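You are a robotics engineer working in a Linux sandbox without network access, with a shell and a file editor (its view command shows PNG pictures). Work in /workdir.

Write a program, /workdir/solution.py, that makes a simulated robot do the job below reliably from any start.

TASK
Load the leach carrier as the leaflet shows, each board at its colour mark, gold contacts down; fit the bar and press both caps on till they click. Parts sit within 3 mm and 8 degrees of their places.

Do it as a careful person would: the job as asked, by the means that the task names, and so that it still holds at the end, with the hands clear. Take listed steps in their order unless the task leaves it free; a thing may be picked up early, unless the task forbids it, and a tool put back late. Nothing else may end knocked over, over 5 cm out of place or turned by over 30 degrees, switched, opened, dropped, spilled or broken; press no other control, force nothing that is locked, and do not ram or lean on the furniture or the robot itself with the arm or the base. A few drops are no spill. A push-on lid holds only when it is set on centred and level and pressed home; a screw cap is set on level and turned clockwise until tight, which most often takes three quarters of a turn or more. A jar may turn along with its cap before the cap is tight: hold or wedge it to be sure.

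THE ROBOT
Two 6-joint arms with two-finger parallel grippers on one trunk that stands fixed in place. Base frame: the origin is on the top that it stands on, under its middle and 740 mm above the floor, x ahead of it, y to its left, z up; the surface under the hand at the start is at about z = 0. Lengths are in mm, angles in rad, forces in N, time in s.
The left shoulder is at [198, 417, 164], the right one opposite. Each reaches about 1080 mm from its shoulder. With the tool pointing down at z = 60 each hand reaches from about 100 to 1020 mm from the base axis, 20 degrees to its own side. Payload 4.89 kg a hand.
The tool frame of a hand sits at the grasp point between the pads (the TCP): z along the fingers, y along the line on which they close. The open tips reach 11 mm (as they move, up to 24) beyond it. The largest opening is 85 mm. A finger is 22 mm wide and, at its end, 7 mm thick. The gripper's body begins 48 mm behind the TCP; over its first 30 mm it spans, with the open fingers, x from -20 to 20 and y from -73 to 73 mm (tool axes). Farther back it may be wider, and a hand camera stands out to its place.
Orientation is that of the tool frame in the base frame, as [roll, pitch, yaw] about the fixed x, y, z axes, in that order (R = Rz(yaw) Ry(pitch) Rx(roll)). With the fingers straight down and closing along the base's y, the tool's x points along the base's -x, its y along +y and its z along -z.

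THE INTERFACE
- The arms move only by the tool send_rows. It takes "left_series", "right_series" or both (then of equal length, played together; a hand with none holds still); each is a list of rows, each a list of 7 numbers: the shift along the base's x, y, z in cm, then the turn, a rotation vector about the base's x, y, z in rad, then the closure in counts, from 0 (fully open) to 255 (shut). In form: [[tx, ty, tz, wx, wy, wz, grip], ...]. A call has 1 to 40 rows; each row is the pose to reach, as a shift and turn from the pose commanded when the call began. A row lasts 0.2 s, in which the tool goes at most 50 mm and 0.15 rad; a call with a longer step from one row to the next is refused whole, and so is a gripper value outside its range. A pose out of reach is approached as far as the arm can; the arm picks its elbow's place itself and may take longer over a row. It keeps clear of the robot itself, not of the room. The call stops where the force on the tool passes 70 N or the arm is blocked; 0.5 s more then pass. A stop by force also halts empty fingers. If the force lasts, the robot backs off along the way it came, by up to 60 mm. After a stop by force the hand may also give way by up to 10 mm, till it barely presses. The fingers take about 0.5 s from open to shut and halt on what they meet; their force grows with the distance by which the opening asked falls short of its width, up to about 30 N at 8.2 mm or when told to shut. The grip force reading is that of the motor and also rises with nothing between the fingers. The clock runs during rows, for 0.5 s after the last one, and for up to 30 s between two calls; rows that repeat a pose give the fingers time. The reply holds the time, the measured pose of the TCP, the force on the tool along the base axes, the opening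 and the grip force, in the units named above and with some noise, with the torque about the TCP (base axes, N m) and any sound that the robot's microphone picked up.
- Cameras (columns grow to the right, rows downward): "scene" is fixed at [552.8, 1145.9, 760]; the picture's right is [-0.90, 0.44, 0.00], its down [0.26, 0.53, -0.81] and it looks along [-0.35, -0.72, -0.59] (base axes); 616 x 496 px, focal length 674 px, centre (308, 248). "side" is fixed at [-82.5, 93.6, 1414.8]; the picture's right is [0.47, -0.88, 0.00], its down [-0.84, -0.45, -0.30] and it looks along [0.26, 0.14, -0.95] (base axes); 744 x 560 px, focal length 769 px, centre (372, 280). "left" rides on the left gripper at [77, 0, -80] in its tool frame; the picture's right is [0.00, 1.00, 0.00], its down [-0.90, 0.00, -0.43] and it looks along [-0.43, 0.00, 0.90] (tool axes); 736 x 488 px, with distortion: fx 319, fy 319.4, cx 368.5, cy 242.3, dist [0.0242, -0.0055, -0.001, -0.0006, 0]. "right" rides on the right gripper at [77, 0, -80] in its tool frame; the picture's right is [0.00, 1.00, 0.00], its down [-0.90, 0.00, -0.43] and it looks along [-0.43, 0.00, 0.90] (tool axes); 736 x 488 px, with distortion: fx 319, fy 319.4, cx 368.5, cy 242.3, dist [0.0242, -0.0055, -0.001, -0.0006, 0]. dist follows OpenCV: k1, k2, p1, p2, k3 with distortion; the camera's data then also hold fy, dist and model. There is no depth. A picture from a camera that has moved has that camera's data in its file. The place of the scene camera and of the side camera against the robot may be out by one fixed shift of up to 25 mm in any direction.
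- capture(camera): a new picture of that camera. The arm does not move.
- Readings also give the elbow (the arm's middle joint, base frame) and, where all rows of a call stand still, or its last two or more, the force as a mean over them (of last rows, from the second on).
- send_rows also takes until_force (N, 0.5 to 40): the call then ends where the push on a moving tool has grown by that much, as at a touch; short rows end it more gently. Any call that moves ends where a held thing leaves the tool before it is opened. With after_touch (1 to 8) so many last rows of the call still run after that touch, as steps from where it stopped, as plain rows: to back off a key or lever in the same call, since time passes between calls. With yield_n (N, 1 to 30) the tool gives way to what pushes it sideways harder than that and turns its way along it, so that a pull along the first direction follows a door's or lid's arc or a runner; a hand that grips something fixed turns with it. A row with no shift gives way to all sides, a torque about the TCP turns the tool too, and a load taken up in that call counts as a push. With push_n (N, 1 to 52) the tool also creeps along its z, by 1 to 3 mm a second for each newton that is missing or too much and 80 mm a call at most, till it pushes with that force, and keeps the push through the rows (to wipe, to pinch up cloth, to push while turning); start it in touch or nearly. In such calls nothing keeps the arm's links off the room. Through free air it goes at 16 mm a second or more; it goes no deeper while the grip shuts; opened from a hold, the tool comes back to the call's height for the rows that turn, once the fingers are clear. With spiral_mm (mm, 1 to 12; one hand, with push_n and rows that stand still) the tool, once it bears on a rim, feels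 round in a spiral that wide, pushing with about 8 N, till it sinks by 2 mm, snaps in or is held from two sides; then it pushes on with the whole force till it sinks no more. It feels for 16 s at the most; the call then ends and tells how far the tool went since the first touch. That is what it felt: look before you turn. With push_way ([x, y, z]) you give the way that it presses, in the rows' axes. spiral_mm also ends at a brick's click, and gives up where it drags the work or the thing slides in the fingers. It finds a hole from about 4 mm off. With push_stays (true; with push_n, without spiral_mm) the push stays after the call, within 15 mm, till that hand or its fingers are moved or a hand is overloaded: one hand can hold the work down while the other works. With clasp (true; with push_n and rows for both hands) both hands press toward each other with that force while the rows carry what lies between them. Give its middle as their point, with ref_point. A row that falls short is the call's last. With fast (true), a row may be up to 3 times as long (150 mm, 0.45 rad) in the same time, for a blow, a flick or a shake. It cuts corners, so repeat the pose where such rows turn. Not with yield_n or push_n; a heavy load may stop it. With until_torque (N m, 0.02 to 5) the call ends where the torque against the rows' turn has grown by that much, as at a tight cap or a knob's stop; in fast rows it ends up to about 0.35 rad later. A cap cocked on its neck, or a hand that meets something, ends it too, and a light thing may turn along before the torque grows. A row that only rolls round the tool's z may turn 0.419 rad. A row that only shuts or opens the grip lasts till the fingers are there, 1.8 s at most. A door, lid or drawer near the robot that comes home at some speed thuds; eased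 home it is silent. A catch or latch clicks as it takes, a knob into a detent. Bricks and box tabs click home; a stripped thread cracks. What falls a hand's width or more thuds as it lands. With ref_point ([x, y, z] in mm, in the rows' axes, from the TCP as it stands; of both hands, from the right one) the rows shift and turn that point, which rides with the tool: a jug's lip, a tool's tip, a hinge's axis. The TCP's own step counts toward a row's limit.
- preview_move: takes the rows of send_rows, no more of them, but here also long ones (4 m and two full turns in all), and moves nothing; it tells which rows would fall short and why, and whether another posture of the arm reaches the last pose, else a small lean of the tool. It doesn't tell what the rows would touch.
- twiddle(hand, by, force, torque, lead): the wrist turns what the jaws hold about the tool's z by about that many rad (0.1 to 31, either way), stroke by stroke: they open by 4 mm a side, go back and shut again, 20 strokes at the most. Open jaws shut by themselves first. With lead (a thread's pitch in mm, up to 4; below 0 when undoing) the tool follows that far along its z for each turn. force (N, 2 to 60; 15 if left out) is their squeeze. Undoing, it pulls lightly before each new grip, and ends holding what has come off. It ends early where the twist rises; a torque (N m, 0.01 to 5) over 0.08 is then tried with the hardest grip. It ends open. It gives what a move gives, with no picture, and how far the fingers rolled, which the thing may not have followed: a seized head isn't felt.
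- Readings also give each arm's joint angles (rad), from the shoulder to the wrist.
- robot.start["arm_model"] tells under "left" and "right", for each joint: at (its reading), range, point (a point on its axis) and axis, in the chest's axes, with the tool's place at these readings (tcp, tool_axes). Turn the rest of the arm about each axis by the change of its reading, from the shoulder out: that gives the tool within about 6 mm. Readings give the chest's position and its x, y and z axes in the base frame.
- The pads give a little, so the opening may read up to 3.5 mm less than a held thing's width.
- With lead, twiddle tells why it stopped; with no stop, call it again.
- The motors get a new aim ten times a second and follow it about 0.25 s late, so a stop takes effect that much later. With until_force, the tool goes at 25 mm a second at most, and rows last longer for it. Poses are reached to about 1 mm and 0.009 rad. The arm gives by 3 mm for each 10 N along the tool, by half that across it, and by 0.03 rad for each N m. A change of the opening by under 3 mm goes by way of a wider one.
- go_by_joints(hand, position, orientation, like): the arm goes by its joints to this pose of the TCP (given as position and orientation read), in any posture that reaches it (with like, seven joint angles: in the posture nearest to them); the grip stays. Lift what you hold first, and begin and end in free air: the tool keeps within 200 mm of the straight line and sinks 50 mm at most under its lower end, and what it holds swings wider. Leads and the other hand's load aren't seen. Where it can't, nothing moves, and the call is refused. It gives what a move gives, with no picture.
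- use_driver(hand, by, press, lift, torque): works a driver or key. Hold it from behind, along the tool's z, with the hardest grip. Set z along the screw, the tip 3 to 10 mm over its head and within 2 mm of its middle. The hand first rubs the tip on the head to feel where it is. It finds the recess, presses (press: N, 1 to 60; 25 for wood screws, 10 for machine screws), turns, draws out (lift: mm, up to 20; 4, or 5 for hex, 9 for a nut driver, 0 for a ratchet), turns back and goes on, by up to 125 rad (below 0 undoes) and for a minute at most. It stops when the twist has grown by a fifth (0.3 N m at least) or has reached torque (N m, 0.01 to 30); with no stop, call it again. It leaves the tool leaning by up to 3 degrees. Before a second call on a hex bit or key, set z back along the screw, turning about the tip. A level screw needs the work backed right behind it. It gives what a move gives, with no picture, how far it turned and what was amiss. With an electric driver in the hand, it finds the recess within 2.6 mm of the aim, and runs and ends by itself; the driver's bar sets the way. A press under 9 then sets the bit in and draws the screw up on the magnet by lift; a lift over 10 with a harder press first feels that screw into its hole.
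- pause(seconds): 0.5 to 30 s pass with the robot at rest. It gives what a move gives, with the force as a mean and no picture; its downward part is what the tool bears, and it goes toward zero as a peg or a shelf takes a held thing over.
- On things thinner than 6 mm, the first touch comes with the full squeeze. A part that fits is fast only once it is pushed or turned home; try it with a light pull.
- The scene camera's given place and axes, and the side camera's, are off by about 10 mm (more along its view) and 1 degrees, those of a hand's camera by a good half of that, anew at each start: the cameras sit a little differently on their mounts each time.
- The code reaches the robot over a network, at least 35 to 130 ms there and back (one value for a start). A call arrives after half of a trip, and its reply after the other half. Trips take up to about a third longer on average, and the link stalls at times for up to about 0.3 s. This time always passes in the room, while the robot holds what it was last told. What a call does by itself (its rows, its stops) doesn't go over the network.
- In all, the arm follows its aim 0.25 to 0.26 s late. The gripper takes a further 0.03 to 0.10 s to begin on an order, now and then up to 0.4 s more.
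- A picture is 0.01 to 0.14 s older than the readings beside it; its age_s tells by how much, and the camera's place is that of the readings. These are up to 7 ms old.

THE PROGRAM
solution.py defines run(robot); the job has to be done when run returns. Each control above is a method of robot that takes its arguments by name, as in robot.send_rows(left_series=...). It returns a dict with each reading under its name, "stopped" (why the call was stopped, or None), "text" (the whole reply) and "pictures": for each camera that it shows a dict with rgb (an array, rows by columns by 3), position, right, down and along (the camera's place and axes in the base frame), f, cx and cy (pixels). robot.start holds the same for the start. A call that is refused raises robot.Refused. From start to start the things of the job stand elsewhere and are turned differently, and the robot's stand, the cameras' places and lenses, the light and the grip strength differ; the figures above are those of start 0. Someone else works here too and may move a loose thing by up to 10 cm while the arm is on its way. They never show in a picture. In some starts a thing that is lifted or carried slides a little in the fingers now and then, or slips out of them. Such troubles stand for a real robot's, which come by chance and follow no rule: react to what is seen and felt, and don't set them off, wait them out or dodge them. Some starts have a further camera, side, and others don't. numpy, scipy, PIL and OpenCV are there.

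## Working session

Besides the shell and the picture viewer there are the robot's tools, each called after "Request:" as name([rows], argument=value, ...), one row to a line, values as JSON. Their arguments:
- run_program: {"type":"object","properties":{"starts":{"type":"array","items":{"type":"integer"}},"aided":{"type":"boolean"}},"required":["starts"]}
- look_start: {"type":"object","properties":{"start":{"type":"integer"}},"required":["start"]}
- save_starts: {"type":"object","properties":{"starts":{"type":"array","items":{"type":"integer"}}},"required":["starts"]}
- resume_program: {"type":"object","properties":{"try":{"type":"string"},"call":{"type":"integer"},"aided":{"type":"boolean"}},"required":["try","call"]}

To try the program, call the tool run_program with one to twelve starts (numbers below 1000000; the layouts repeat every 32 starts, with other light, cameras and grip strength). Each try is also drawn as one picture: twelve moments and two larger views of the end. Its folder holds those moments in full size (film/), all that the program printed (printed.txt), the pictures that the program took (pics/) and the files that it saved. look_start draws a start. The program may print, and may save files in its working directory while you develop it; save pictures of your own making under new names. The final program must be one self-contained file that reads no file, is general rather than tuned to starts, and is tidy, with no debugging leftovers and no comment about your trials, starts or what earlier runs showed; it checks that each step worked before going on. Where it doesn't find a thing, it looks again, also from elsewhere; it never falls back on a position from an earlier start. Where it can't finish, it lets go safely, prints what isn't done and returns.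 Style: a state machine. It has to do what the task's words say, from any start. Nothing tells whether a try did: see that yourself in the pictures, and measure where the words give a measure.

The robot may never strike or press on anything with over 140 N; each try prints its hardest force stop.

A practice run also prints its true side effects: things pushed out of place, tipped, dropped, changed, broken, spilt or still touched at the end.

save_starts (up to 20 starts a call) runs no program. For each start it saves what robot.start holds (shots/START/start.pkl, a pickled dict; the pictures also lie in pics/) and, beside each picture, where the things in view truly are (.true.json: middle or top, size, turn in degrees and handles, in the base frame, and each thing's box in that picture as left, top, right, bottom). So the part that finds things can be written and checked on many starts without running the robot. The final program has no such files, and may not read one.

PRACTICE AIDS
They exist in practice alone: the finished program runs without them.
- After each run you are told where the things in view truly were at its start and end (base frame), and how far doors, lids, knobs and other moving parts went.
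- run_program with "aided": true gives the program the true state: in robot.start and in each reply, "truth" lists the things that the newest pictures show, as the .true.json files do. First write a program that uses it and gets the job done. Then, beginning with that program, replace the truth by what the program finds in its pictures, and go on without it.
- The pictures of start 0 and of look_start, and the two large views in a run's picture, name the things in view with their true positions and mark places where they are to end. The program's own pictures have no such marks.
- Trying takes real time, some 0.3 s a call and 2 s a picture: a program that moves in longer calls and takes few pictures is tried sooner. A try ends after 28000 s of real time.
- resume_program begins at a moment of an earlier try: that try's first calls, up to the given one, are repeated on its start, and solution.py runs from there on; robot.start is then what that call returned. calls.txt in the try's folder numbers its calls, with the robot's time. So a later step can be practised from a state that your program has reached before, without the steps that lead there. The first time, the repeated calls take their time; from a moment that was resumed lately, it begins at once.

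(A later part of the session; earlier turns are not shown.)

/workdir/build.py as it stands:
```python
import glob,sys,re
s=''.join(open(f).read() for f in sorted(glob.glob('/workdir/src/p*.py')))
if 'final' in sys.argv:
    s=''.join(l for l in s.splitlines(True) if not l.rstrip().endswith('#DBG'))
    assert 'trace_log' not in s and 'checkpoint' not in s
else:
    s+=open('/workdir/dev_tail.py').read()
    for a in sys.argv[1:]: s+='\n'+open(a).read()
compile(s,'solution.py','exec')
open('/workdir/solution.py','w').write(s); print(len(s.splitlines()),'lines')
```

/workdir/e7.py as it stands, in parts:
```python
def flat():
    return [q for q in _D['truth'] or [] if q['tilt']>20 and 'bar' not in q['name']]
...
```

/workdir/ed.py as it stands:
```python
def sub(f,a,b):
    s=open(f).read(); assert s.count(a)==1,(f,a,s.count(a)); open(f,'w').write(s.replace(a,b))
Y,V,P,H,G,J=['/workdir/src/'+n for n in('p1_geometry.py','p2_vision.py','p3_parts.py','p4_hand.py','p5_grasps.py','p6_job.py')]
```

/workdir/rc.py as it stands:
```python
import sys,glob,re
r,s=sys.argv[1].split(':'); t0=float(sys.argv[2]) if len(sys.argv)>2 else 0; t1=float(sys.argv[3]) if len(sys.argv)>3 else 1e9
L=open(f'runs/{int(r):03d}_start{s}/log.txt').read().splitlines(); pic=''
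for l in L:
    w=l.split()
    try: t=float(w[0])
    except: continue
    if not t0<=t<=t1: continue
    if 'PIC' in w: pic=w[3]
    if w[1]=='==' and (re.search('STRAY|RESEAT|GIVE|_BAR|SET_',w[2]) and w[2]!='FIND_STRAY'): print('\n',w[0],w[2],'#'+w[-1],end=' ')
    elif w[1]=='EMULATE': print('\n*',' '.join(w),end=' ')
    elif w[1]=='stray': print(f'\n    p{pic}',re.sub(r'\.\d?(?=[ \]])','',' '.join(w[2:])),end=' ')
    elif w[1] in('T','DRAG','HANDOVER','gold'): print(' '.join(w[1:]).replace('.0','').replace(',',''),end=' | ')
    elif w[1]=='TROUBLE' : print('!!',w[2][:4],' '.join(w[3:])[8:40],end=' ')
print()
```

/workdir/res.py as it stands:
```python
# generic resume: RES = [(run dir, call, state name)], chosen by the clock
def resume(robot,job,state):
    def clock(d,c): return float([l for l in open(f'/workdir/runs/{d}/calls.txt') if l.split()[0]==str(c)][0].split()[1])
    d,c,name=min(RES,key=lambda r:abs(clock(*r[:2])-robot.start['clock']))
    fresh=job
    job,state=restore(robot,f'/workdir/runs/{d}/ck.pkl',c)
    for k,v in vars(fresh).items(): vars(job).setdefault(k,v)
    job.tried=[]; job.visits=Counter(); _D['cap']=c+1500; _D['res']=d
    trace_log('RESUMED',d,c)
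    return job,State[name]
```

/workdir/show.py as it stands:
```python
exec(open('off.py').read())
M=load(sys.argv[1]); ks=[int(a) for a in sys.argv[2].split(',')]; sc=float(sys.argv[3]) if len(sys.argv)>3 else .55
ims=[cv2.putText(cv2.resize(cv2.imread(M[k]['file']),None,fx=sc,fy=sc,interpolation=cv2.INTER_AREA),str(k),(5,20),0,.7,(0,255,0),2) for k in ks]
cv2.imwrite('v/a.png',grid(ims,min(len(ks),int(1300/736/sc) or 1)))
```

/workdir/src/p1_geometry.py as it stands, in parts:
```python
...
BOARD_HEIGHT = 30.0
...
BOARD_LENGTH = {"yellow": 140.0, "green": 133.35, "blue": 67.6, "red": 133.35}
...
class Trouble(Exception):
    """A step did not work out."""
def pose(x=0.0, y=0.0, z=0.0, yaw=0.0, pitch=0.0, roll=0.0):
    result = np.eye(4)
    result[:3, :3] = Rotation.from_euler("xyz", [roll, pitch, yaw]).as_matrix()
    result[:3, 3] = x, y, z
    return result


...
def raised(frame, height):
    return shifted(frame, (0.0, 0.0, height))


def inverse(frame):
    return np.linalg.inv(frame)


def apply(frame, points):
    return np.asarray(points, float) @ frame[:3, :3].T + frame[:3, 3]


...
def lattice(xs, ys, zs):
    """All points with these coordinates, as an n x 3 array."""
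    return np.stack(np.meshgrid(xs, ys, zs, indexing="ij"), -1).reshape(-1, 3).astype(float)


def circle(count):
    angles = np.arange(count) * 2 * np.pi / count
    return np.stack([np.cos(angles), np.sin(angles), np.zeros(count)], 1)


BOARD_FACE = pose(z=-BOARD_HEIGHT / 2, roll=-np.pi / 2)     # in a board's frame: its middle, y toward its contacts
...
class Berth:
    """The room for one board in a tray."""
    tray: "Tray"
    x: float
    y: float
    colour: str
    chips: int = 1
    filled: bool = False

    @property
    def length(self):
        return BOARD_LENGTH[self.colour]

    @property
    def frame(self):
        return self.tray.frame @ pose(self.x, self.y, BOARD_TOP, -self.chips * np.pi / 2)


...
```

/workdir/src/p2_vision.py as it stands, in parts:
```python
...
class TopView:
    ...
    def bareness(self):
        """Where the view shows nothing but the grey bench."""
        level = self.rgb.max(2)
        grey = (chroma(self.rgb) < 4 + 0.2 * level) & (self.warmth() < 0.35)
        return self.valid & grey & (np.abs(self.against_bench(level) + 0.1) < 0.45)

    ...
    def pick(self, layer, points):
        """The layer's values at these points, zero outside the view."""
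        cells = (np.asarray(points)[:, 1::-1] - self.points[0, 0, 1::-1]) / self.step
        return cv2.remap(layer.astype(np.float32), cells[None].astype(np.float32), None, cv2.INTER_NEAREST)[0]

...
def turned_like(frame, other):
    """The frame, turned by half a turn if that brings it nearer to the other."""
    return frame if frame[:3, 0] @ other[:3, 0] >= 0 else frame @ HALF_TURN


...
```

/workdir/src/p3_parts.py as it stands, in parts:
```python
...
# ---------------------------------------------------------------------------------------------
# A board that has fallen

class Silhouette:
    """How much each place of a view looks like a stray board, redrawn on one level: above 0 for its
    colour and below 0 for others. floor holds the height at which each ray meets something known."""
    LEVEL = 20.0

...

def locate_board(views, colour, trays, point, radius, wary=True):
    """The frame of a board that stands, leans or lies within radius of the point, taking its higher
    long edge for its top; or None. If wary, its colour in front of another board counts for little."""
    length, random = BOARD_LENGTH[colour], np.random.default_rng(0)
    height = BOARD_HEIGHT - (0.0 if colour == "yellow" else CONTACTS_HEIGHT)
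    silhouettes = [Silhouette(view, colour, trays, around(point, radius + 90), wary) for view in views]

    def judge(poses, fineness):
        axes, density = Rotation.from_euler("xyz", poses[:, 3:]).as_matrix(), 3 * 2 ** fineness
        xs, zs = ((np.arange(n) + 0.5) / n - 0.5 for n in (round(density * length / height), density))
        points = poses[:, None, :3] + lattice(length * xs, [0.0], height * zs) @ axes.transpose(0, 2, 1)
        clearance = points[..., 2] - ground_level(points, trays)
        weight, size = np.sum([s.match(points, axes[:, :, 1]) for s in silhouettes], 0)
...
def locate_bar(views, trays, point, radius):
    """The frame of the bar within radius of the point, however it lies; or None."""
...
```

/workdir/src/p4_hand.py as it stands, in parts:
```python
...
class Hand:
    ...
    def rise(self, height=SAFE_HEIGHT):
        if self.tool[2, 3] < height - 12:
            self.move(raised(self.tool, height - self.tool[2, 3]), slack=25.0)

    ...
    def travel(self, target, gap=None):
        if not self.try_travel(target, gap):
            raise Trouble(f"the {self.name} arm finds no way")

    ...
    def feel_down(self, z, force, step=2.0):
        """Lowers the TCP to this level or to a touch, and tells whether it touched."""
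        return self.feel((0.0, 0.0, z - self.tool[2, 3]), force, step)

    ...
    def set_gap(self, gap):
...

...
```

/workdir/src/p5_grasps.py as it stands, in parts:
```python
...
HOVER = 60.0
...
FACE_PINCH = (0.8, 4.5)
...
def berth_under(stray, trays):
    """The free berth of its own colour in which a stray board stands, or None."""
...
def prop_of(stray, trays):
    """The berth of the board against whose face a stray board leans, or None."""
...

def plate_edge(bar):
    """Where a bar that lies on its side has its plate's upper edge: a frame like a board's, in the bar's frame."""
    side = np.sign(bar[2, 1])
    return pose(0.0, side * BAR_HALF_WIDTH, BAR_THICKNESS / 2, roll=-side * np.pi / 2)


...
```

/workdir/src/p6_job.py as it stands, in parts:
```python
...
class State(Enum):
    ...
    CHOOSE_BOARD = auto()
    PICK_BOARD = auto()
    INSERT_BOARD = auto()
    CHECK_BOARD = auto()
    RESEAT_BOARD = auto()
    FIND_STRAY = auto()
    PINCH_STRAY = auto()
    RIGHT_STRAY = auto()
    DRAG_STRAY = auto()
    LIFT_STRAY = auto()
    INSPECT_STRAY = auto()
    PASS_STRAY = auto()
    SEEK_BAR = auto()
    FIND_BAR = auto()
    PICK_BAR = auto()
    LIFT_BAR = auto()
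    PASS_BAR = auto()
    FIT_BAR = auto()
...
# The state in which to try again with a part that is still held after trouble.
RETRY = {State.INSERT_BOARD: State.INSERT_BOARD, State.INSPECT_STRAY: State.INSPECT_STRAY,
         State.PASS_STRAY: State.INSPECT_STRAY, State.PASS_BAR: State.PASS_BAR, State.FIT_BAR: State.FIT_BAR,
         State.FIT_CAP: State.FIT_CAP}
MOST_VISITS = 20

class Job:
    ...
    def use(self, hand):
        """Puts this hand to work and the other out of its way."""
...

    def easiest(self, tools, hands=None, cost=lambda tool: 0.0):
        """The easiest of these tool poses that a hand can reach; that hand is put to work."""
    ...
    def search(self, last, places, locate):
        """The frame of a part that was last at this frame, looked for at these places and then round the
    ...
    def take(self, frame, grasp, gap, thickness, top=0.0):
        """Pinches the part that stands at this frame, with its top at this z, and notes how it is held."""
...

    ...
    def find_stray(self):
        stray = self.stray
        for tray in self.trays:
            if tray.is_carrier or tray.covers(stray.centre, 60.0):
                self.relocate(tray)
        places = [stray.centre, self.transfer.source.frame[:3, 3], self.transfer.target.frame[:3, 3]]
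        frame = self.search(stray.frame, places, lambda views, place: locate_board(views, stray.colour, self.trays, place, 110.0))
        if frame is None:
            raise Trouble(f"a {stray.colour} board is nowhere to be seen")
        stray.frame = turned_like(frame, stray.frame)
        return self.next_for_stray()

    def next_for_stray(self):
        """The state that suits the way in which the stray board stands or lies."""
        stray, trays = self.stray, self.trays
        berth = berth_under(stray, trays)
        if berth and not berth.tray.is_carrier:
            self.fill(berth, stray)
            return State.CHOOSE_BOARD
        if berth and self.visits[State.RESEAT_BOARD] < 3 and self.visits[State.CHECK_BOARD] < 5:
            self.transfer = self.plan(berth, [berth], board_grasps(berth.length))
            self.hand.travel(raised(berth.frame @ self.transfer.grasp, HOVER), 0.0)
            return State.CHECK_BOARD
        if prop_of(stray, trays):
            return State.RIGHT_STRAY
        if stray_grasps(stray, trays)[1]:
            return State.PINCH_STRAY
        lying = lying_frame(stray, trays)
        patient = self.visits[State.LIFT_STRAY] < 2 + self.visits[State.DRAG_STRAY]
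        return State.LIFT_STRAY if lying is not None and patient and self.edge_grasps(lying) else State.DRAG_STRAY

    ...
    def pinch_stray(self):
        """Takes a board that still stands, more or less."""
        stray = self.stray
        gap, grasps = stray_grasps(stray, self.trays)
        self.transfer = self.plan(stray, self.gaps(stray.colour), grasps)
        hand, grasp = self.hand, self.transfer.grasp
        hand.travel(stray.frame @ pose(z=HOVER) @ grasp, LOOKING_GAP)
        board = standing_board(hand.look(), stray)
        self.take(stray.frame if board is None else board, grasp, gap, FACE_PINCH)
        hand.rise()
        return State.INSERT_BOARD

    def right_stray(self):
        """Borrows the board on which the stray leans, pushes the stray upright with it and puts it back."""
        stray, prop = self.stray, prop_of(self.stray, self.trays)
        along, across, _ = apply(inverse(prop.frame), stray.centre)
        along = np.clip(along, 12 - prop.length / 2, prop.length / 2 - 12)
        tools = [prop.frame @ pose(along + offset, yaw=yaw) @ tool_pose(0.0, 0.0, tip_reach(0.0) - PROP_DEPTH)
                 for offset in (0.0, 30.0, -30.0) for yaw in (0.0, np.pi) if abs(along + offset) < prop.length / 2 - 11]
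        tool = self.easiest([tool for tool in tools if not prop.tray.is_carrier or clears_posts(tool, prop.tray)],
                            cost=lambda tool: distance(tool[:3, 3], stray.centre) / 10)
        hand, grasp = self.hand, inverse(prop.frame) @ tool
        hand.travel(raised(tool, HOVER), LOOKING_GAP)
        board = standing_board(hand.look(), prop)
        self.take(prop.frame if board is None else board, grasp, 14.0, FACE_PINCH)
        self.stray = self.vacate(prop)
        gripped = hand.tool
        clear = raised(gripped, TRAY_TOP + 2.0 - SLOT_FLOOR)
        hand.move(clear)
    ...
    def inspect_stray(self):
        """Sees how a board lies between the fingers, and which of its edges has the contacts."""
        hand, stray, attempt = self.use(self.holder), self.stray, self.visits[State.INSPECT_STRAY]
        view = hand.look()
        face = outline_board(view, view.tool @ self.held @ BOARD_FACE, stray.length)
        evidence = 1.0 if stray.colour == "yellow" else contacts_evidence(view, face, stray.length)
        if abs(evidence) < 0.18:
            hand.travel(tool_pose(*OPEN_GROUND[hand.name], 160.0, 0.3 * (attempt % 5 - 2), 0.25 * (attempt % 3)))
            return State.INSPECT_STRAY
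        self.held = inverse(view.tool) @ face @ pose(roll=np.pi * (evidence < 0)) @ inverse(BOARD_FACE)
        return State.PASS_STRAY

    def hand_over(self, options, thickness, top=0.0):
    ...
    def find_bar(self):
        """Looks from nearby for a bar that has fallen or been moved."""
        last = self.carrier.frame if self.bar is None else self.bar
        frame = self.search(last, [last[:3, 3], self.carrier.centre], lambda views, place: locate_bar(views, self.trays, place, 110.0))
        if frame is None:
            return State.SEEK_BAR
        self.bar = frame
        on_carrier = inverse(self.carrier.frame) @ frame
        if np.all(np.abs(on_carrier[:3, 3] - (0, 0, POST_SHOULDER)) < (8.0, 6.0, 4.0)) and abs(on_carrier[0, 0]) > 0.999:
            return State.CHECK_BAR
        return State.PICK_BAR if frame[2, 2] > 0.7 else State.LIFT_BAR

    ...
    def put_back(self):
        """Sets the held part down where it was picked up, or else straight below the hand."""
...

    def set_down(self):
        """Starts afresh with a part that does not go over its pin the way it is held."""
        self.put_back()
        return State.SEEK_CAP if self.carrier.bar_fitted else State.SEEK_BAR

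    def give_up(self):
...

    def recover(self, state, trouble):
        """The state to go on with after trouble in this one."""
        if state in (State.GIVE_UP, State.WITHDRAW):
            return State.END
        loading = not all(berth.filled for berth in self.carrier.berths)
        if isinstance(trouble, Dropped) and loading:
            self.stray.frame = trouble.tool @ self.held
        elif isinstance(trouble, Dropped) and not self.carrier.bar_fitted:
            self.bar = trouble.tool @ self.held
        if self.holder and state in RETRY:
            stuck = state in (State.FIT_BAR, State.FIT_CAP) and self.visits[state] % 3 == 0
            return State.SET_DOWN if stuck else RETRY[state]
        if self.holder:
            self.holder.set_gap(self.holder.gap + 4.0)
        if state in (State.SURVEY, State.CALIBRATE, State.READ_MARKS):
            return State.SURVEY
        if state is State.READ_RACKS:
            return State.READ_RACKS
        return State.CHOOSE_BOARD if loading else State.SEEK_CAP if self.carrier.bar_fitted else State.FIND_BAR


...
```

```bash
cd /workdir && grep -n "class TopView" -A62 src/p2_vision.py && python3 - <<'E'
from ed import *
sub(Y,'''    colour: str
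    frame: np.ndarray

    @property
    def length(self):
        return BOARD_LENGTH[self.colour]

    @property
    def centre''','''    colour: str
    frame: np.ndarray
    toppled: bool = False       # it may have come to rest upside down
    misses: int = 0             # searches in a row that have not found it

    @property
    def length(self):
        return BOARD_LENGTH[self.colour]

    @property
    def centre''')
sub(J,'''    DRAG_STRAY = auto()
''','''    LAY_STRAY = auto()
    DRAG_STRAY = auto()
''')
sub(J,'''RETRY = {State.INSERT_BOARD: State.INSERT_BOARD, State.INSPECT_STRAY: State.INSPECT_STRAY,
         State.PASS_STRAY: State.INSPECT_STRAY, State.PASS_BAR: State.PASS_BAR, State.FIT_BAR: State.FIT_BAR,
         State.FIT_CAP: State.FIT_CAP}
''','''RETRY = {State.INSERT_BOARD: State.INSERT_BOARD, State.LAY_STRAY: State.LAY_STRAY,
         State.INSPECT_STRAY: State.INSPECT_STRAY, State.PASS_STRAY: State.INSPECT_STRAY,
         State.PASS_BAR: State.PASS_BAR, State.FIT_BAR: State.FIT_BAR, State.FIT_CAP: State.FIT_CAP}
# After every third failure in these states the part is set down and taken afresh.
REGRIP = (State.PASS_STRAY, State.PASS_BAR, State.FIT_BAR, State.FIT_CAP)
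''')
sub(J,'''        frame = self.search(stray.frame, places, lambda views, place: locate_board(views, stray.colour, self.trays, place, 110.0))
        if frame is None:
            raise Trouble(f"a {stray.colour} board is nowhere to be seen")
        stray.frame = turned_like(frame, stray.frame)
''','''        frame = self.search(stray.frame, places, partial(locate_board, stray.colour, self.trays, stray.misses % 2 == 0))
        if frame is None:
            stray.misses += 1
            print(f"A {stray.colour} board is nowhere to be seen.")
            return State.FIND_STRAY if stray.misses < 4 else State.GIVE_UP
        stray.frame, stray.misses = turned_like(frame, stray.frame), 0
''')
sub(P,'''def locate_board(views, colour, trays, point, radius, wary=True):
    """The frame of a board that stands, leans or lies within radius of the point, taking its higher
    long edge for its top; or None. If wary, its colour in front of another board counts for little."""
    length, random = BOARD_LENGTH[colour], np.random.default_rng(0)
''','''def locate_board(colour, trays, wary, views, point, radius=SEARCH_RADIUS):
    """The frame of a board that stands, leans or lies within radius of the point, taking its higher
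    long edge for its top; or None. If wary, its colour in front of another board counts for little."""
    length, random = BOARD_LENGTH[colour], np.random.default_rng(0)
''')
sub(P,'''# A board that has fallen

class Silhouette''','''# A board that has fallen

SEARCH_RADIUS = 110.0


class Silhouette''')
sub(J,'''        berth = berth_under(stray, trays)
        if berth and not''','''        prop = prop_of(stray, trays)
        leans_in_rack = prop is not None and not prop.tray.is_carrier
        stray.toppled |= stray.frame[2, 2] < 0.85 and not leans_in_rack and stray.colour != "yellow"
        berth = None if stray.toppled else berth_under(stray, trays)
        if berth and not''')
sub(J,'''        if prop_of(stray, trays):
            return State.RIGHT_STRAY''','''        if prop:
            return State.RIGHT_STRAY''')
sub(J,'''        self.take(stray.frame if board is None else board, grasp, gap, FACE_PINCH)
        hand.rise()
        return State.INSERT_BOARD
''','''        self.take(stray.frame if board is None else board, grasp, gap, FACE_PINCH)
        hand.rise()
        return State.LAY_STRAY if stray.toppled else State.INSERT_BOARD

    def lay_stray(self):
        """Lays a board that may be upside down flat on the bare bench, to be lifted with a face in view."""
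        hand, stray, bare = self.use(self.holder), self.stray, self.ground.bareness()
        patch = lattice(np.linspace(-0.5, 0.5, 9) * (stray.length + 30), np.linspace(-50, 50, 9), [-BOARD_HEIGHT / 3])

        def cost(tool):
            return 40 * np.mean(self.ground.pick(bare, apply(tool @ self.held, patch) * (1, 1, 0)) == 0)

        tool = self.easiest([frame @ inverse(self.held) for frame in tipping_frames(stray.centre)], [hand], cost)
        hand.travel(raised(tool, HOVER))
        hand.feel_down(tool[2, 3] - 5.0, 2.0)
        hand.set_gap(24.0)
        stray.frame = hand.tool @ self.held
        hand.rise()
        return State.FIND_STRAY
''')
sub(G,'''def plate_edge(bar):''','''def tipping_frames(point):
    """Frames round this point at which a board's lower edge is on the bench and it leans enough to fall flat."""
    return [pose(*point[:2] + reach * way[:2], 0.0, k * np.pi / 4, roll=roll) @ pose(z=BOARD_HEIGHT)
            for reach, way, k, roll in itertools.product((90, 130, 170), circle(12), range(8), (0.45, -0.45))]


def plate_edge(bar):''')
sub(J,'''        self.held = inverse(view.tool) @ face @ pose(roll=np.pi * (evidence < 0)) @ inverse(BOARD_FACE)
''','''        self.held = inverse(view.tool) @ face @ pose(roll=np.pi * (evidence < 0)) @ inverse(BOARD_FACE)
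        stray.toppled = False
''')
sub(J,'''        """Starts afresh with a part that does not go over its pin the way it is held."""
        self.put_back()
        return State.SEEK_CAP if self.carrier.bar_fitted else State.SEEK_BAR
''','''        """Starts afresh with a part that cannot be passed on or fitted the way it is held."""
        self.put_back()
        return self.search_state()
''')
sub(J,'''    def recover(self, state, trouble):
        """The state to go on with after trouble in this one."""
        if state in (State.GIVE_UP, State.WITHDRAW):
            return State.END
        loading = not all(berth.filled for berth in self.carrier.berths)
        if isinstance(trouble, Dropped) and loading:''','''    def search_state(self):
        """The state that goes for the next part when the hands are empty."""
        if self.loading:
            return State.CHOOSE_BOARD
        return State.SEEK_CAP if self.carrier.bar_fitted else State.FIND_BAR

    def recover(self, state, trouble):
        """The state to go on with after trouble in this one."""
        if state in (State.GIVE_UP, State.WITHDRAW):
            return State.END
        if isinstance(trouble, Dropped) and self.loading:''')
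sub(J,'''            stuck = state in (State.FIT_BAR, State.FIT_CAP) and self.visits[state] % 3 == 0
            return State.SET_DOWN if stuck else RETRY[state]''','''            return State.SET_DOWN if state in REGRIP and self.visits[state] % 3 == 0 else RETRY[state]''')
sub(J,'''        return State.CHOOSE_BOARD if loading else State.SEEK_CAP if self.carrier.bar_fitted else State.FIND_BAR
''','''        return self.search_state()
''')
sub(J,'''    @property
    def partner(self):''','''    @property
    def loading(self):
        return not all(berth.filled for berth in self.carrier.berths)

    @property
    def partner(self):''')
sub(J,"lambda views, place: locate_bar(views, self.trays, place, 110.0))","partial(locate_bar, self.trays))")
E
sed -n 1,30p src/p1_geometry.py; grep -n "def locate_bar" -A8 src/p3_parts.py
```

```text
168:class TopView:
169-    """A view redrawn as seen from above on the level z: rows run along x and columns along y."""
170-
171-    def __init__(self, view, z, area=WORK_AREA, step=2.0):
172-        xs, ys = np.arange(*area[0], step), np.arange(*area[1], step)
173-        self.step, self.eye = step, view.eye
174-        self.points = lattice(xs, ys, [z]).reshape(len(xs), len(ys), 3)
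175-        self.valid = view.shows(self.points, 2.0)
176-        for spot, radius in ((ARM_BASE["left"], 85), (ARM_BASE["right"], 85), (MAST, 55)):
177-            self.valid &= ~self.near(spot, radius)
178-        pixels_per_step = step * view.lens["f"] / (view.eye[2] - z)
179-        smooth = cv2.GaussianBlur(view.rgb, (0, 0), max(0.4 * pixels_per_step, 0.3))
180-        self.rgb = np.clip(view.sample(self.points, smooth), 0, 255)
181-
182-    def near(self, point, radius):
183-        return np.linalg.norm(self.points[..., :2] - point[:2], axis=-1) < radius
184-
185-    def against_bench(self, level):
186-        """The logarithm of a level against that of the bench, which fills much of any view."""
187-        level = np.log(level + 10)
188-        return level - (np.median(level[self.valid]) if self.valid.any() else 0.0)
189-
190-    def warmth(self):
191-        """How far the colour leans from the bench's toward the carrier's cream, even in the boards' shade."""
192-        lean = self.against_bench(self.rgb[..., :2].max(2)) - self.against_bench(self.rgb[..., 2])
193-        return np.clip(lean / 0.12, 0, 1)
194-
195-    def darkness(self):
196-        return np.clip(-self.against_bench(self.rgb.min(2)) / 0.9, 0, 1)
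197-
198-    def bareness(self):
199-        """Where the view shows nothing but the grey bench."""
200-        level = self.rgb.max(2)
201-        grey = (chroma(self.rgb) < 4 + 0.2 * level) & (self.warmth() < 0.35)
202-        return self.valid & grey & (np.abs(self.against_bench(level) + 0.1) < 0.45)
203-
204-    def places(self, points):
205-        """The rows and columns, with their fractions, in which points on any level appear."""
206-        corner = self.points[0, 0]
207-        spread = (self.eye[2] - corner[2]) / (self.eye[2] - points[..., 2:])
208-        return (self.eye[:2] + (points[..., :2] - self.eye[:2]) * spread - corner[:2]) / self.step
209-
210-    def cells(self, points):
211-        cells = np.clip(np.round(self.places(points)), 0, np.subtract(self.valid.shape, 1)).astype(np.int32)
212-        return cells[..., 0], cells[..., 1]
213-
214-    def pick(self, layer, points):
215-        """The layer's values at these points, zero outside the view."""
216-        cells = (np.asarray(points)[:, 1::-1] - self.points[0, 0, 1::-1]) / self.step
217-        return cv2.remap(layer.astype(np.float32), cells[None].astype(np.float32), None, cv2.INTER_NEAREST)[0]
218-
219-    def best_box(self, contrast, half_size, allowed):
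220-        """The box around an allowed middle in which contrast stands out most on all sides: (score, frame)."""
221-        side = int(np.hypot(*self.valid.shape))
222-        length, width = (int(round(2 * h / self.step)) for h in half_size)
223-        rim = int(round(12 / self.step))
224-        layers = np.dstack([self.valid, contrast * self.valid, allowed]).astype(np.float32)
225-
226-        def attempt(angle):
227-            warp = cv2.getRotationMatrix2D((self.valid.shape[1] / 2, self.valid.shape[0] / 2), np.degrees(angle), 1)
228-            warp[:, 2] += (side - np.array(self.valid.shape[::-1])) / 2
229-            turned = cv2.warpAffine(layers, warp, (side, side))
230-            body = cv2.blur(turned[..., :2], (width, length))
"""Loads the leach carrier: dividers, boards, clamp bar and caps, in the leaflet's order.

Everything is found with the two hand cameras, which are first calibrated on the carrier.
Lengths are in mm and angles in rad; a pose is a 4 x 4 matrix in the base frame.
"""
import itertools
from collections import Counter
from contextlib import suppress
from dataclasses import dataclass, field
from enum import Enum, auto

import cv2
import numpy as np
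from scipy.optimize import least_squares
from scipy.spatial.transform import Rotation

# The carrier and the racks are trays with like slots. A tray's x runs across its slots and its y
# along them; the carrier's x points to its red end.
TRAY_TOP = 17.0
TRAY_HALF_WIDTH = 74.9
SLOT_HALF_MOUTH = 3.35
STOP_TOP = 14.0
SLOT_FLOOR = 8.0
CARRIER_PITCH = 20.0
CARRIER_HALF_LENGTH = 141.0
RACK_PITCH = 22.0
POST_X = 128.0
POST_SHOULDER = 39.0
PIN_TOP = 58.0

422:def locate_bar(views, trays, point, radius):
423-    """The frame of the bar within radius of the point, however it lies; or None."""
424-    random, outlines = np.random.default_rng(0), [bar_outline(spacing) for spacing in (24.0, 12.0, 6.0)]
425-    plate_halves = [(outlines[0][0, :, 2] <= BAR_THICKNESS) & (side * outlines[0][0, :, 0] > 0) for side in (-1, 1)]
426-    sketches = [Sketch(view, around(point, radius + 160)) for view in views]
427-
428-    def judge(poses, fineness):
429-        axes = Rotation.from_euler("xyz", poses[:, 3:]).as_matrix()
430-        merit = np.mean([sketch.match(poses[:, :3], axes, outlines[fineness], fineness) for sketch in sketches], 0)
```

```bash
cd /workdir && python3 - <<'E'
from ed import *
sub(Y,"from enum import Enum, auto\n","from enum import Enum, auto\nfrom functools import partial\n")
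sub(P,"def locate_bar(views, trays, point, radius):","def locate_bar(trays, views, point, radius=SEARCH_RADIUS):")
E
grep -n "locate_bar\|locate_board" src/*.py; grep -n "after call 329\|after call 32[0-9]" runs/044_start21/log.txt; grep -n "== FIND_STRAY" runs/044_start21/log.txt | sed -n 4,6p; grep -n "== LIFT_STRAY\|== INSPECT" runs/044_start30/log.txt | head -8 | tail -4
cat > m3.py <<'E'
RES=[('044_start21',312,'FIND_STRAY'),('044_start30',414,'INSPECT_STRAY')]
E
```

```text
src/p3_parts.py:261:def locate_board(colour, trays, wary, views, point, radius=SEARCH_RADIUS):
src/p3_parts.py:422:def locate_bar(trays, views, point, radius=SEARCH_RADIUS):
src/p6_job.py:436:        frame = self.search(stray.frame, places, partial(locate_board, stray.colour, self.trays, stray.misses % 2 == 0))
src/p6_job.py:636:        frame = self.search(last, [last[:3, 3], self.carrier.centre], partial(locate_bar, self.trays))
521:  458.3 == RIGHT_STRAY after call 329
507:  442.8 == FIND_STRAY after call 316
552:  486.9 == FIND_STRAY after call 348
575:  515.2 == FIND_STRAY after call 368
598:  669.1 == LIFT_STRAY after call 405
609:  691.4 == INSPECT_STRAY after call 414
617:  691.4 == INSPECT_STRAY after call 415
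625:  691.4 == INSPECT_STRAY after call 416
```

```bash
cd /workdir && echo "RES=[('044_start21',316,'FIND_STRAY'),('044_start30',414,'INSPECT_STRAY')]" > m3.py && python3 build.py res.py m3.py
```

```text
2556 lines
```

Request:
resume_program(try="044_start21", call=316, aided=true)

```text
start 21: the program ran to its end; ended at 914 s after 366 calls; force stops 0; side effects: none; picture: runs/045_start21/film.png
truly, at the start (base frame, mm): leach carrier middle [291.0, 137.0, 29.0], turned -88.0 degrees; green desktop board middle [351.0, 438.0, 23.0], turned 0.0 degrees; green desktop board middle [351.0, 350.0, 23.0], turned 0.0 degrees; green desktop board middle [275.0, -128.0, 23.0], turned 20.0 degrees; yellow divider middle [351.0, 372.0, 23.0], turned 0.0 degrees; blue laptop board middle [315.0, 416.0, 23.0], turned 0.0 degrees; blue laptop board middle [387.0, 416.0, 23.0], turned 0.0 degrees; blue laptop board middle [234.0, -119.0, 23.0], turned 20.0 degrees; blue laptop board middle [302.0, -95.0, 23.0], turned 20.0 degrees; blue laptop board middle [264.0, -202.0, 23.0], turned 20.0 degrees; blue laptop board middle [332.0, -178.0, 23.0], turned 20.0 degrees; yellow divider middle [283.0, -149.0, 23.0], turned 20.0 degrees; red desktop board middle [351.0, 460.0, 23.0], turned 0.0 degrees; red desktop board middle [351.0, 394.0, 23.0], turned 0.0 degrees; red desktop board middle [290.0, -169.0, 23.0], turned 20.0 degrees; grey clamp bar middle [449.0, 169.0, 24.0], turned 76.0 degrees
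truly, at the end (base frame, mm): leach carrier middle [291.0, 139.0, 29.0], turned -87.0 degrees; green desktop board middle [287.0, 220.0, 23.0], turned 3.0 degrees; green desktop board middle [287.0, 199.0, 27.0], turned 3.0 degrees; green desktop board middle [275.0, -126.0, 23.0], turned 20.0 degrees; yellow divider middle [288.0, 180.0, 23.0], turned 3.0 degrees; blue laptop board middle [255.0, 117.0, 23.0], turned 3.0 degrees; blue laptop board middle [323.0, 162.0, 27.0], turned 2.0 degrees; blue laptop board middle [253.0, 157.0, 23.0], turned 3.0 degrees; blue laptop board middle [327.0, 141.0, 23.0], turned 3.0 degrees; blue laptop board middle [254.0, 137.0, 23.0], turned 3.0 degrees; blue laptop board middle [327.0, 120.0, 23.0], turned 3.0 degrees; yellow divider middle [292.0, 100.0, 23.0], turned 3.0 degrees; red desktop board middle [293.0, 78.0, 23.0], turned 3.0 degrees; red desktop board middle [294.0, 59.0, 23.0], turned 3.0 degrees; red desktop board middle [293.0, -179.0, 18.0], turned 20.0 degrees; grey clamp bar middle [449.0, 169.0, 24.0], turned 76.0 degrees
PICK_BOARD: the left arm fell short
FIND_STRAY: the left arm fell short
FIND_STRAY: the left arm fell short
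FIND_STRAY: the left arm fell short
FIND_STRAY: the left arm fell short
FIND_STRAY: the left arm fell short
FIND_STRAY: the left arm fell short
FIND_STRAY: the left arm fell short
FIND_STRAY: the left arm fell short
FIND_STRAY: the left arm fell short
FIND_STRAY: the left arm fell short
FIND_STRAY: the left arm fell short
FIND_STRAY: the left arm fell short
FIND_STRAY: the left arm fell short
FIND_STRAY: the left arm fell short
FIND_STRAY: the left arm fell short
FIND_STRAY: the left arm fell short
FIND_STRAY: the left arm fell short
FIND_STRAY: the left arm fell short
WITHDRAW: the left arm fell short
Not done: 1 red board(s), the bar, 2 cap(s)
calls 682 pics 51 real 542
```

```bash
cd /workdir && python3 rc.py 45:21 | cut -c1-230 | head -40; grep -n "fell short" -B12 runs/045_start21/log.txt | cut -c1-260 | head -60
```

```text
    p3 [330 208 30 ] [45 -0 0] 1.32 2.04 
 455.1 DRAG_STRAY #329 DRAG [-0. 25. 0.] | 
    p7 [330 220 34] [-5 0 2] 0.27 0.56 
 485.5 PINCH_STRAY #348 
 497.6 LAY_STRAY #357 
    p12 [413 272 1] [ 92 -0 -45] 2.05 2.53 
 529.3 LIFT_STRAY #376 
 553.1 INSPECT_STRAY #390 gold [-0.67 0.15] | 
 553.1 PASS_STRAY #391 HANDOVER right [370. -60. 135.] [-20. -0. 8.] 1.4 | !! PICK 'the left arm fell short') !! FIND 'the left arm fell short') !! FIND 'the left arm fell short') !! FIND 'the left arm fell short') !! FIND 'the le
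516-  884.8 mismatch -22.0 [1.0]
517-  886.7 #654  mv l 6 [303.9, -138.2, 128.2] F [-0.4, 0.2, -0.6] [0.04, 0.0, -0.03] gap 85.2 0.1   
518-  886.7 #655 PIC 50 left ['views', 'relocate']
519-  886.7 lines 3.34 [ 281.7 -144.9] -70.0
520-  889.7 #657  mv l 6 [261.1, -175.3, 105.9] F [0.1, -1.0, 1.0] [0.0, -0.01, 0.03] gap 30.2 0.1   
521-  891.1 #658  mv l 4 [252.0, -177.8, 68.4] F [-0.1, -0.1, 0.6] [-0.01, -0.01, 0.02] gap 6.8 0.1   
522-  892.5 #659  mv l 4 [253.6, -179.0, 66.7] F [-0.6, -0.1, 0.0] [0.0, 0.01, -0.01] gap 6.8 0.0   
523-  892.5 settled 2 [-0.09 -0.18 -0.3 ] [-3.6 -2.   3.5]
524-  895.3 #660  mv l 11 [256.0, -180.1, 44.3] F [-0.3, 0.4, -0.1] [0.02, 0.01, 0.0] gap 6.8 0.0 {'until_force': 6.0}  
525-  896.7 #661  mv l 3 [256.0, -180.1, 44.2] F [0.0, 0.2, 0.2] [-0.01, 0.03, 0.04] gap 2.0 18.9   
526-  897.6 #662  mv l 5 [255.4, -178.5, 81.5] F [-0.4, -0.6, -0.2] [0.0, 0.04, 0.03] gap 2.0 18.3   
527-  897.6 INHAND red d [-36   0  21] 0 z 45.0
528:  897.6 TROUBLE PICK_BOARD Trouble('the left arm fell short')
529-  898.8 #663  mv l 3 [255.4, -178.6, 81.3] F [-0.5, 0.7, 1.1] [-0.01, 0.01, 0.03] gap 5.8 0.1   
530-  898.8 == CHOOSE_BOARD after call 663
531-  898.8 == FIND_STRAY after call 663
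532-  899.6 #664  mv l 4 [255.4, -178.6, 81.3] F [-0.3, 0.6, 0.2] [0.0, 0.02, 0.02] gap 5.8 0.1   
533:  899.6 TROUBLE FIND_STRAY Trouble('the left arm fell short')
534-  899.6 == CHOOSE_BOARD after call 664
535-  899.6 == FIND_STRAY after call 664
536-  900.4 #665  mv l 4 [255.4, -178.6, 81.3] F [-0.7, 0.5, 0.8] [0.03, 0.01, -0.02] gap 5.8 0.1   
537:  900.4 TROUBLE FIND_STRAY Trouble('the left arm fell short')
538-  900.4 == CHOOSE_BOARD after call 665
539-  900.4 == FIND_STRAY after call 665
540-  901.2 #666  mv l 4 [255.4, -178.6, 81.3] F [0.1, -1.0, -0.5] [0.0, 0.02, -0.02] gap 5.8 0.1   
541:  901.2 TROUBLE FIND_STRAY Trouble('the left arm fell short')
542-  901.2 == CHOOSE_BOARD after call 666
543-  901.2 == FIND_STRAY after call 666
544-  902.0 #667  mv l 4 [255.4, -178.6, 81.3] F [-0.8, 0.7, 0.2] [-0.01, -0.01, 0.02] gap 5.8 0.0   
545:  902.0 TROUBLE FIND_STRAY Trouble('the left arm fell short')
546-  902.0 == CHOOSE_BOARD after call 667
547-  902.0 == FIND_STRAY after call 667
548-  902.8 #668  mv l 4 [255.4, -178.6, 81.3] F [-0.1, 0.2, 0.1] [0.02, -0.02, -0.02] gap 5.8 0.0   
549:  902.8 TROUBLE FIND_STRAY Trouble('the left arm fell short')
550-  902.8 == CHOOSE_BOARD after call 668
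551-  902.8 == FIND_STRAY after call 668
552-  903.6 #669  mv l 4 [255.4, -178.6, 81.3] F [1.1, 0.3, 0.2] [0.0, -0.04, 0.01] gap 5.8 0.2   
553:  903.6 TROUBLE FIND_STRAY Trouble('the left arm fell short')
554-  903.6 == CHOOSE_BOARD after call 669
555-  903.6 == FIND_STRAY after call 669
556-  904.4 #670  mv l 4 [255.4, -178.6, 81.3] F [0.4, 0.0, 0.4] [0.01, 0.01, -0.01] gap 5.8 0.0   
557:  904.4 TROUBLE FIND_STRAY Trouble('the left arm fell short')
558-  904.4 == CHOOSE_BOARD after call 670
559-  904.4 == FIND_STRAY after call 670
560-  905.1 #671  mv l 4 [255.4, -178.6, 81.3] F [-0.2, -0.5, -0.9] [0.0, -0.01, 0.03] gap 5.8 0.0   
561:  905.1 TROUBLE FIND_STRAY Trouble('the left arm fell short')
562-  905.1 == CHOOSE_BOARD after call 671
563-  905.1 == FIND_STRAY after call 671
564-  905.9 #672  mv l 4 [255.4, -178.6, 81.3] F [-0.1, 1.2, -0.4] [-0.04, 0.0, -0.02] gap 5.8 0.1   
565:  905.9 TROUBLE FIND_STRAY Trouble('the left arm fell short')
566-  905.9 == CHOOSE_BOARD after call 672
567-  905.9 == FIND_STRAY after call 672
568-  906.8 #673  mv l 4 [255.4, -178.6, 81.3] F [-0.4, -1.0, -0.4] [-0.02, 0.0, 0.01] gap 5.8 0.1   
569:  906.8 TROUBLE FIND_STRAY Trouble('the left arm fell short')
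570-  906.8 == CHOOSE_BOARD after call 673
571-  906.8 == FIND_STRAY after call 673
572-  907.5 #674  mv l 4 [255.4, -178.6, 81.3] F [-0.1, -0.3, 0.7] [-0.02, -0.01, 0.02] gap 5.8 0.1   
573:  907.5 TROUBLE FIND_STRAY Trouble('the left arm fell short')
574-  907.5 == CHOOSE_BOARD after call 674
575-  907.5 == FIND_STRAY after call 674
```

```bash
cd /workdir && sed -n 478,520p runs/045_start21/log.txt | cut -c1-260; grep -n "def _wrist" -B1 -A1 src/p4_hand.py; grep -n "ARM_BASE =\|WRIST_\w* =\|SHOULDER_HEIGHT =\|MAST =" src/p1_geometry.py; tail -5 runs/045_start21/calls.txt | cut -c1-400; head -30 runs/045_start21/log.txt | cut -c1-200
```

```text
  864.3 INHAND red d [ 1  1 21] 0 z 68.0
  867.1 #631  mv l 11 [294.3, 58.4, 61.7] F [0.1, 0.0, -0.2] [0.01, -0.01, 0.0] gap 1.8 18.0 {'until_force': 3.0}  
  867.1 INHAND red d [ 0  0 22] 0 z 25.0
  867.1 settled 0 [-0.32  0.16  1.59] [ 1.6  2.  -5.9]
  869.1 #632  mv l 6 [294.4, 58.2, 51.8] F [0.5, 0.1, 1.3] [0.02, 0.03, -0.03] gap 1.8 19.1 {'until_force': 3.0} stopped in row 6 (left hand): the force on the tool changed by as much as was asked; the commanded pose now li 
  869.1 INHAND red d [ 0  0 22] 0 z 15.0
  869.1 #633 PIC 46 left ['insert_board', 'run']
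  869.1 TRUE inse [-0.2  0.2 -2.7] 0
  869.1 in place (40, 1.0) 40
  870.4 #634  mv l 3 [294.1, 58.7, 51.6] F [-0.5, 0.3, 0.6] [-0.04, 0.0, 0.02] gap 6.2 0.0   
  870.4 == CHECK_BOARD after call 634
  872.0 #635  mv l 5 [294.8, 58.2, 75.0] F [0.1, 0.5, 0.4] [-0.01, 0.01, 0.02] gap 6.2 0.1   
  873.2 #636  mv l 3 [294.8, 58.2, 74.9] F [-0.2, -0.5, 0.8] [0.01, 0.03, 0.02] gap 0.1 18.3   
  873.2 settled 0 [ 0.67 -0.05 -0.1 ] [ 1.6 -0.   3.1]
  876.0 #637  mv l 12 [294.6, 58.0, 61.8] F [0.2, 0.4, 0.9] [0.0, 0.01, 0.0] gap 0.1 18.3 {'until_force': 3.0} stopped in row 11 (left hand): the force on the tool changed by as much as was asked; the commanded pose now l 
  876.0 HEIGHT True -0.2 -0.2
  877.6 #638  mv l 5 [294.7, 57.8, 115.1] F [1.2, 0.1, -0.1] [-0.04, -0.04, -0.01] gap 0.1 18.5   
  877.6 == CHOOSE_BOARD after call 638
  877.6 #639 preview left hand would fall short: row 3 (row 3: the arm would meet the other arm; short by 65.0 mm and 0.0 rad; another posture of the arm reaches the last pose)
  877.6 PLAN left red [ 289. -167.] -> 100.0 0.0 cost 0.9 grasp [33. -0.  8.] -0.0
  877.6 == PICK_BOARD after call 641
  879.7 #643  mv l 9 [252.5, -175.1, 104.3] F [0.7, 0.1, 0.2] [-0.05, -0.04, 0.0] gap 30.1 0.0   
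  879.7 #644 PIC 47 left ['pick_board', 'run']
  879.7 TRUE pick [ 0.  -0.6  0. ] 0
  879.7 top edge 1.0 [-0.2 -0.6]
  879.7 top end 6.0
  879.7 mismatch -22.0 [1.0]
  881.7 #646  mv l 6 [306.2, -137.9, 131.3] F [0.7, -0.4, 0.4] [-0.01, 0.03, 0.0] gap 85.2 0.2   
  881.7 #647 PIC 48 left ['views', 'relocate']
  881.7 lines 3.31 [ 282.7 -144.9] -70.0
  881.7 == CHOOSE_BOARD after call 647
  881.7 PLAN left red [ 290. -166.] -> 100.0 0.0 cost 0.9 grasp [33. -0.  8.] -0.0
  881.7 == PICK_BOARD after call 649
  884.8 #651  mv l 6 [261.1, -175.8, 105.9] F [0.7, 0.0, -0.4] [0.03, 0.0, -0.01] gap 30.6 0.2   
  884.8 #652 PIC 49 left ['pick_board', 'run']
  884.8 TRUE pick [ 1.3 -0.   0. ] 0
  884.8 top edge 1.0 [-0.2 -0.2]
  884.8 top end 6.0
  884.8 mismatch -22.0 [1.0]
  886.7 #654  mv l 6 [303.9, -138.2, 128.2] F [-0.4, 0.2, -0.6] [0.04, 0.0, -0.03] gap 85.2 0.1   
  886.7 #655 PIC 50 left ['views', 'relocate']
  886.7 lines 3.34 [ 281.7 -144.9] -70.0
  889.7 #657  mv l 6 [261.1, -175.3, 105.9] F [0.1, -1.0, 1.0] [0.0, -0.01, 0.03] gap 30.2 0.1   
70-
71:    def _wrist(self, tool):
72-        """The wrist's distance from the arm's axis, its height, and the yaw that leaves it unwound."""
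53:ARM_BASE = {"left": np.array([60.0, 420.0]), "right": np.array([60.0, -420.0])}
54:MAST = np.array([0.0, 0.0])
55:SHOULDER_HEIGHT = 164.0
56:WRIST_OFFSET = 127.0
57:WRIST_LENGTH = 242.0
678 910.7 s send_rows
679 911.5 s send_rows
680 912.2 s send_rows
681 913.0 s send_rows
682 913.8 s send_rows
    0.0 RESUMED 044_start21 316
    0.0 == FIND_STRAY after call 316
  441.5 #318  mv l 6 [306.7, 137.6, 188.5] F [-0.4, 0.0, -1.0] [-0.03, 0.02, 0.0] gap 85.2 0.1   
  441.5 #319 PIC 0 left ['views', 'relocate']
  441.5 spot 1.77 [291.5 137.6] -87.0
  441.5 fit [290.43 136.53] -87.44 [('rail', 107, 0.98), ('red end', 20, 1.0), ('green end', 20, 1.0), ('slot', 143, 0.82)]
  443.8 #321  mv l 6 [346.2, 218.9, 144.6] F [-0.5, -0.2, 0.0] [0.03, -0.01, 0.0] gap 85.2 0.1   
  443.8 #322 PIC 1 left ['views', 'views_around']
  448.1 #324  mv l 18 [325.1, 240.2, 155.0] F [-0.7, 0.3, -1.3] [0.05, -0.01, 0.0] gap 85.2 0.0   
  448.1 #325 PIC 2 left ['views', 'views_around']
  453.3 #327  mv l 22 [325.9, 201.4, 150.7] F [0.0, 0.2, 0.2] [0.01, -0.01, 0.02] gap 85.2 0.0   
  455.1 #328  mv l 6 [324.5, 196.8, 150.4] F [-0.4, 1.0, 0.0] [0.02, 0.0, 0.02] gap 85.2 0.0   
  455.1 #329 PIC 3 left ['views', 'views_around']
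  455.1 stray [330.6 208.1  30. ] [45.1 -0.   0.2] 1.32 2.04
  455.1 == DRAG_STRAY after call 329
  460.4 #332  mv l 16 [330.3, 202.6, 119.0] F [0.6, 0.1, 0.0] [0.0, 0.0, 0.01] gap 0.1 18.8   
  460.4 DRAG [-0. 25.  0.]
  465.1 #333  mv l 24 [331.2, 202.3, 64.1] F [0.4, -1.7, 1.7] [-0.09, -0.02, -0.01] gap 0.1 19.0 {'until_force': 3.0} stopped in row 21 (left hand): the force on the tool changed by as much as was ask
  468.5 #334  mv l 14 [330.8, 232.5, 68.3] F [-0.7, -0.9, 0.1] [0.0, -0.01, 0.0] gap 0.1 18.4 {'push_n': 4.0}  
  470.1 #335  mv l 5 [329.5, 231.8, 115.8] F [1.3, 0.1, 0.4] [0.0, 0.01, -0.01] gap 0.1 18.4   
  470.1 == FIND_STRAY after call 335
  472.0 #337  mv l 6 [306.8, 136.3, 189.5] F [-0.2, 1.1, -1.1] [-0.01, 0.0, -0.01] gap 85.1 0.2   
  472.0 #338 PIC 4 left ['views', 'relocate']
  472.0 spot 1.83 [291.9 138.1] -87.0
  472.0 fit [290.68 137.51] -87.38 [('rail', 109, 1.0), ('red end', 20, 1.0), ('green end', 20, 1.0), ('slot', 154, 0.88)]
  474.1 #340  mv l 6 [356.8, 235.7, 142.4] F [1.1, -0.2, -0.2] [0.02, 0.01, 0.02] gap 85.1 0.2   
  474.1 #341 PIC 5 left ['views', 'views_around']
  478.5 #343  mv l 18 [327.7, 256.9, 151.4] F [0.1, 0.6, 0.6] [-0.01, 0.03, -0.01] gap 85.1 0.1   
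  478.5 #344 PIC 6 left ['views', 'views_around']
  483.7 #346  mv l 22 [330.4, 218.6, 150.6] F [0.1, -0.7, 0.0] [0.03, 0.01, -0.02] gap 85.1 0.0   
```

```bash
cd /workdir && grep -n "HEIGHT\|PLAN\|HANDOVER\|TRUE inse" runs/045_start21/log.txt | cut -c1-160 | head -30; python3 show.py 45:21 0,7,12,15 0.8
```

```text
35:  485.5 PLAN left blue [330. 222.] -> 0.0 35.9 cost 0.1 grasp [ 0.  0. 14.] -0.0
89:  564.7 HANDOVER right [370. -60. 135.] [-20.  -0.   8.] 1.4
104:  589.6 TRUE inse [ 0.8  0.  -0.8] 1
121:  598.6 TRUE inse [ 0.8 -0.3 -0. ] 1
129:  605.7 HEIGHT True -0.23 1.2
132:  607.3 PLAN left blue [302. -94.] -> 0.0 35.9 cost 0.2 grasp [0. 0. 8.] -0.0
145:  616.8 PLAN left blue [300. -95.] -> 0.0 35.9 cost 0.2 grasp [0. 0. 8.] -0.0
168:  635.5 TRUE inse [-1.4 -0.1 -0.1] 0
185:  644.3 TRUE inse [-0.2  0.4 -0.5] 0
193:  651.3 HEIGHT True -0.02 -0.7
196:  652.9 PLAN left blue [ 331. -179.] -> 20.0 35.9 cost 0.2 grasp [0. 0. 8.] -0.0
208:  658.0 PLAN left blue [ 332. -179.] -> 20.0 35.9 cost 0.2 grasp [0. 0. 8.] -0.0
231:  676.6 TRUE inse [-1.3  0.   0.1] 0
250:  687.0 TRUE inse [-0.2  0.4  0.1] 1
257:  694.0 HEIGHT True -0.05 -1.7
260:  695.6 PLAN left blue [ 233. -118.] -> -20.0 -35.9 cost 0.2 grasp [0. 0. 8.] -0.0
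272:  700.4 PLAN left blue [ 234. -118.] -> -20.0 -35.9 cost 0.2 grasp [0. 0. 8.] -0.0
294:  717.6 TRUE inse [-1.3  0.2 -0.1] 1
311:  726.7 TRUE inse [ 0.3 -0.2  0.3] 0
319:  733.9 HEIGHT True -0.24 -0.5
324:  735.5 PLAN left blue [ 265. -200.] -> 0.0 -35.9 cost 0.4 grasp [-0. -0.  8.] 0.0
339:  748.8 PLAN left blue [ 262. -200.] -> 0.0 -35.9 cost 0.4 grasp [-0. -0.  8.] 0.0
364:  783.1 TRUE inse [0.4 0.3 0.1] 0
391:  798.7 TRUE inse [-0.3  0.   0.3] 0
399:  805.6 HEIGHT True -0.3 0.3
402:  807.2 PLAN left red [351. 463.] -> 60.0 0.0 cost 0.1 grasp [0. 0. 8.] -0.0
422:  827.4 TRUE inse [-1.1 -0.3  0.4] 0
443:  839.0 TRUE inse [ 0.2 -0.3  0.3] 0
451:  846.1 HEIGHT True -0.3 0.7
454:  847.7 PLAN left red [351. 398.] -> 80.0 0.0 cost 0.1 grasp [0. 0. 8.] -0.0
```

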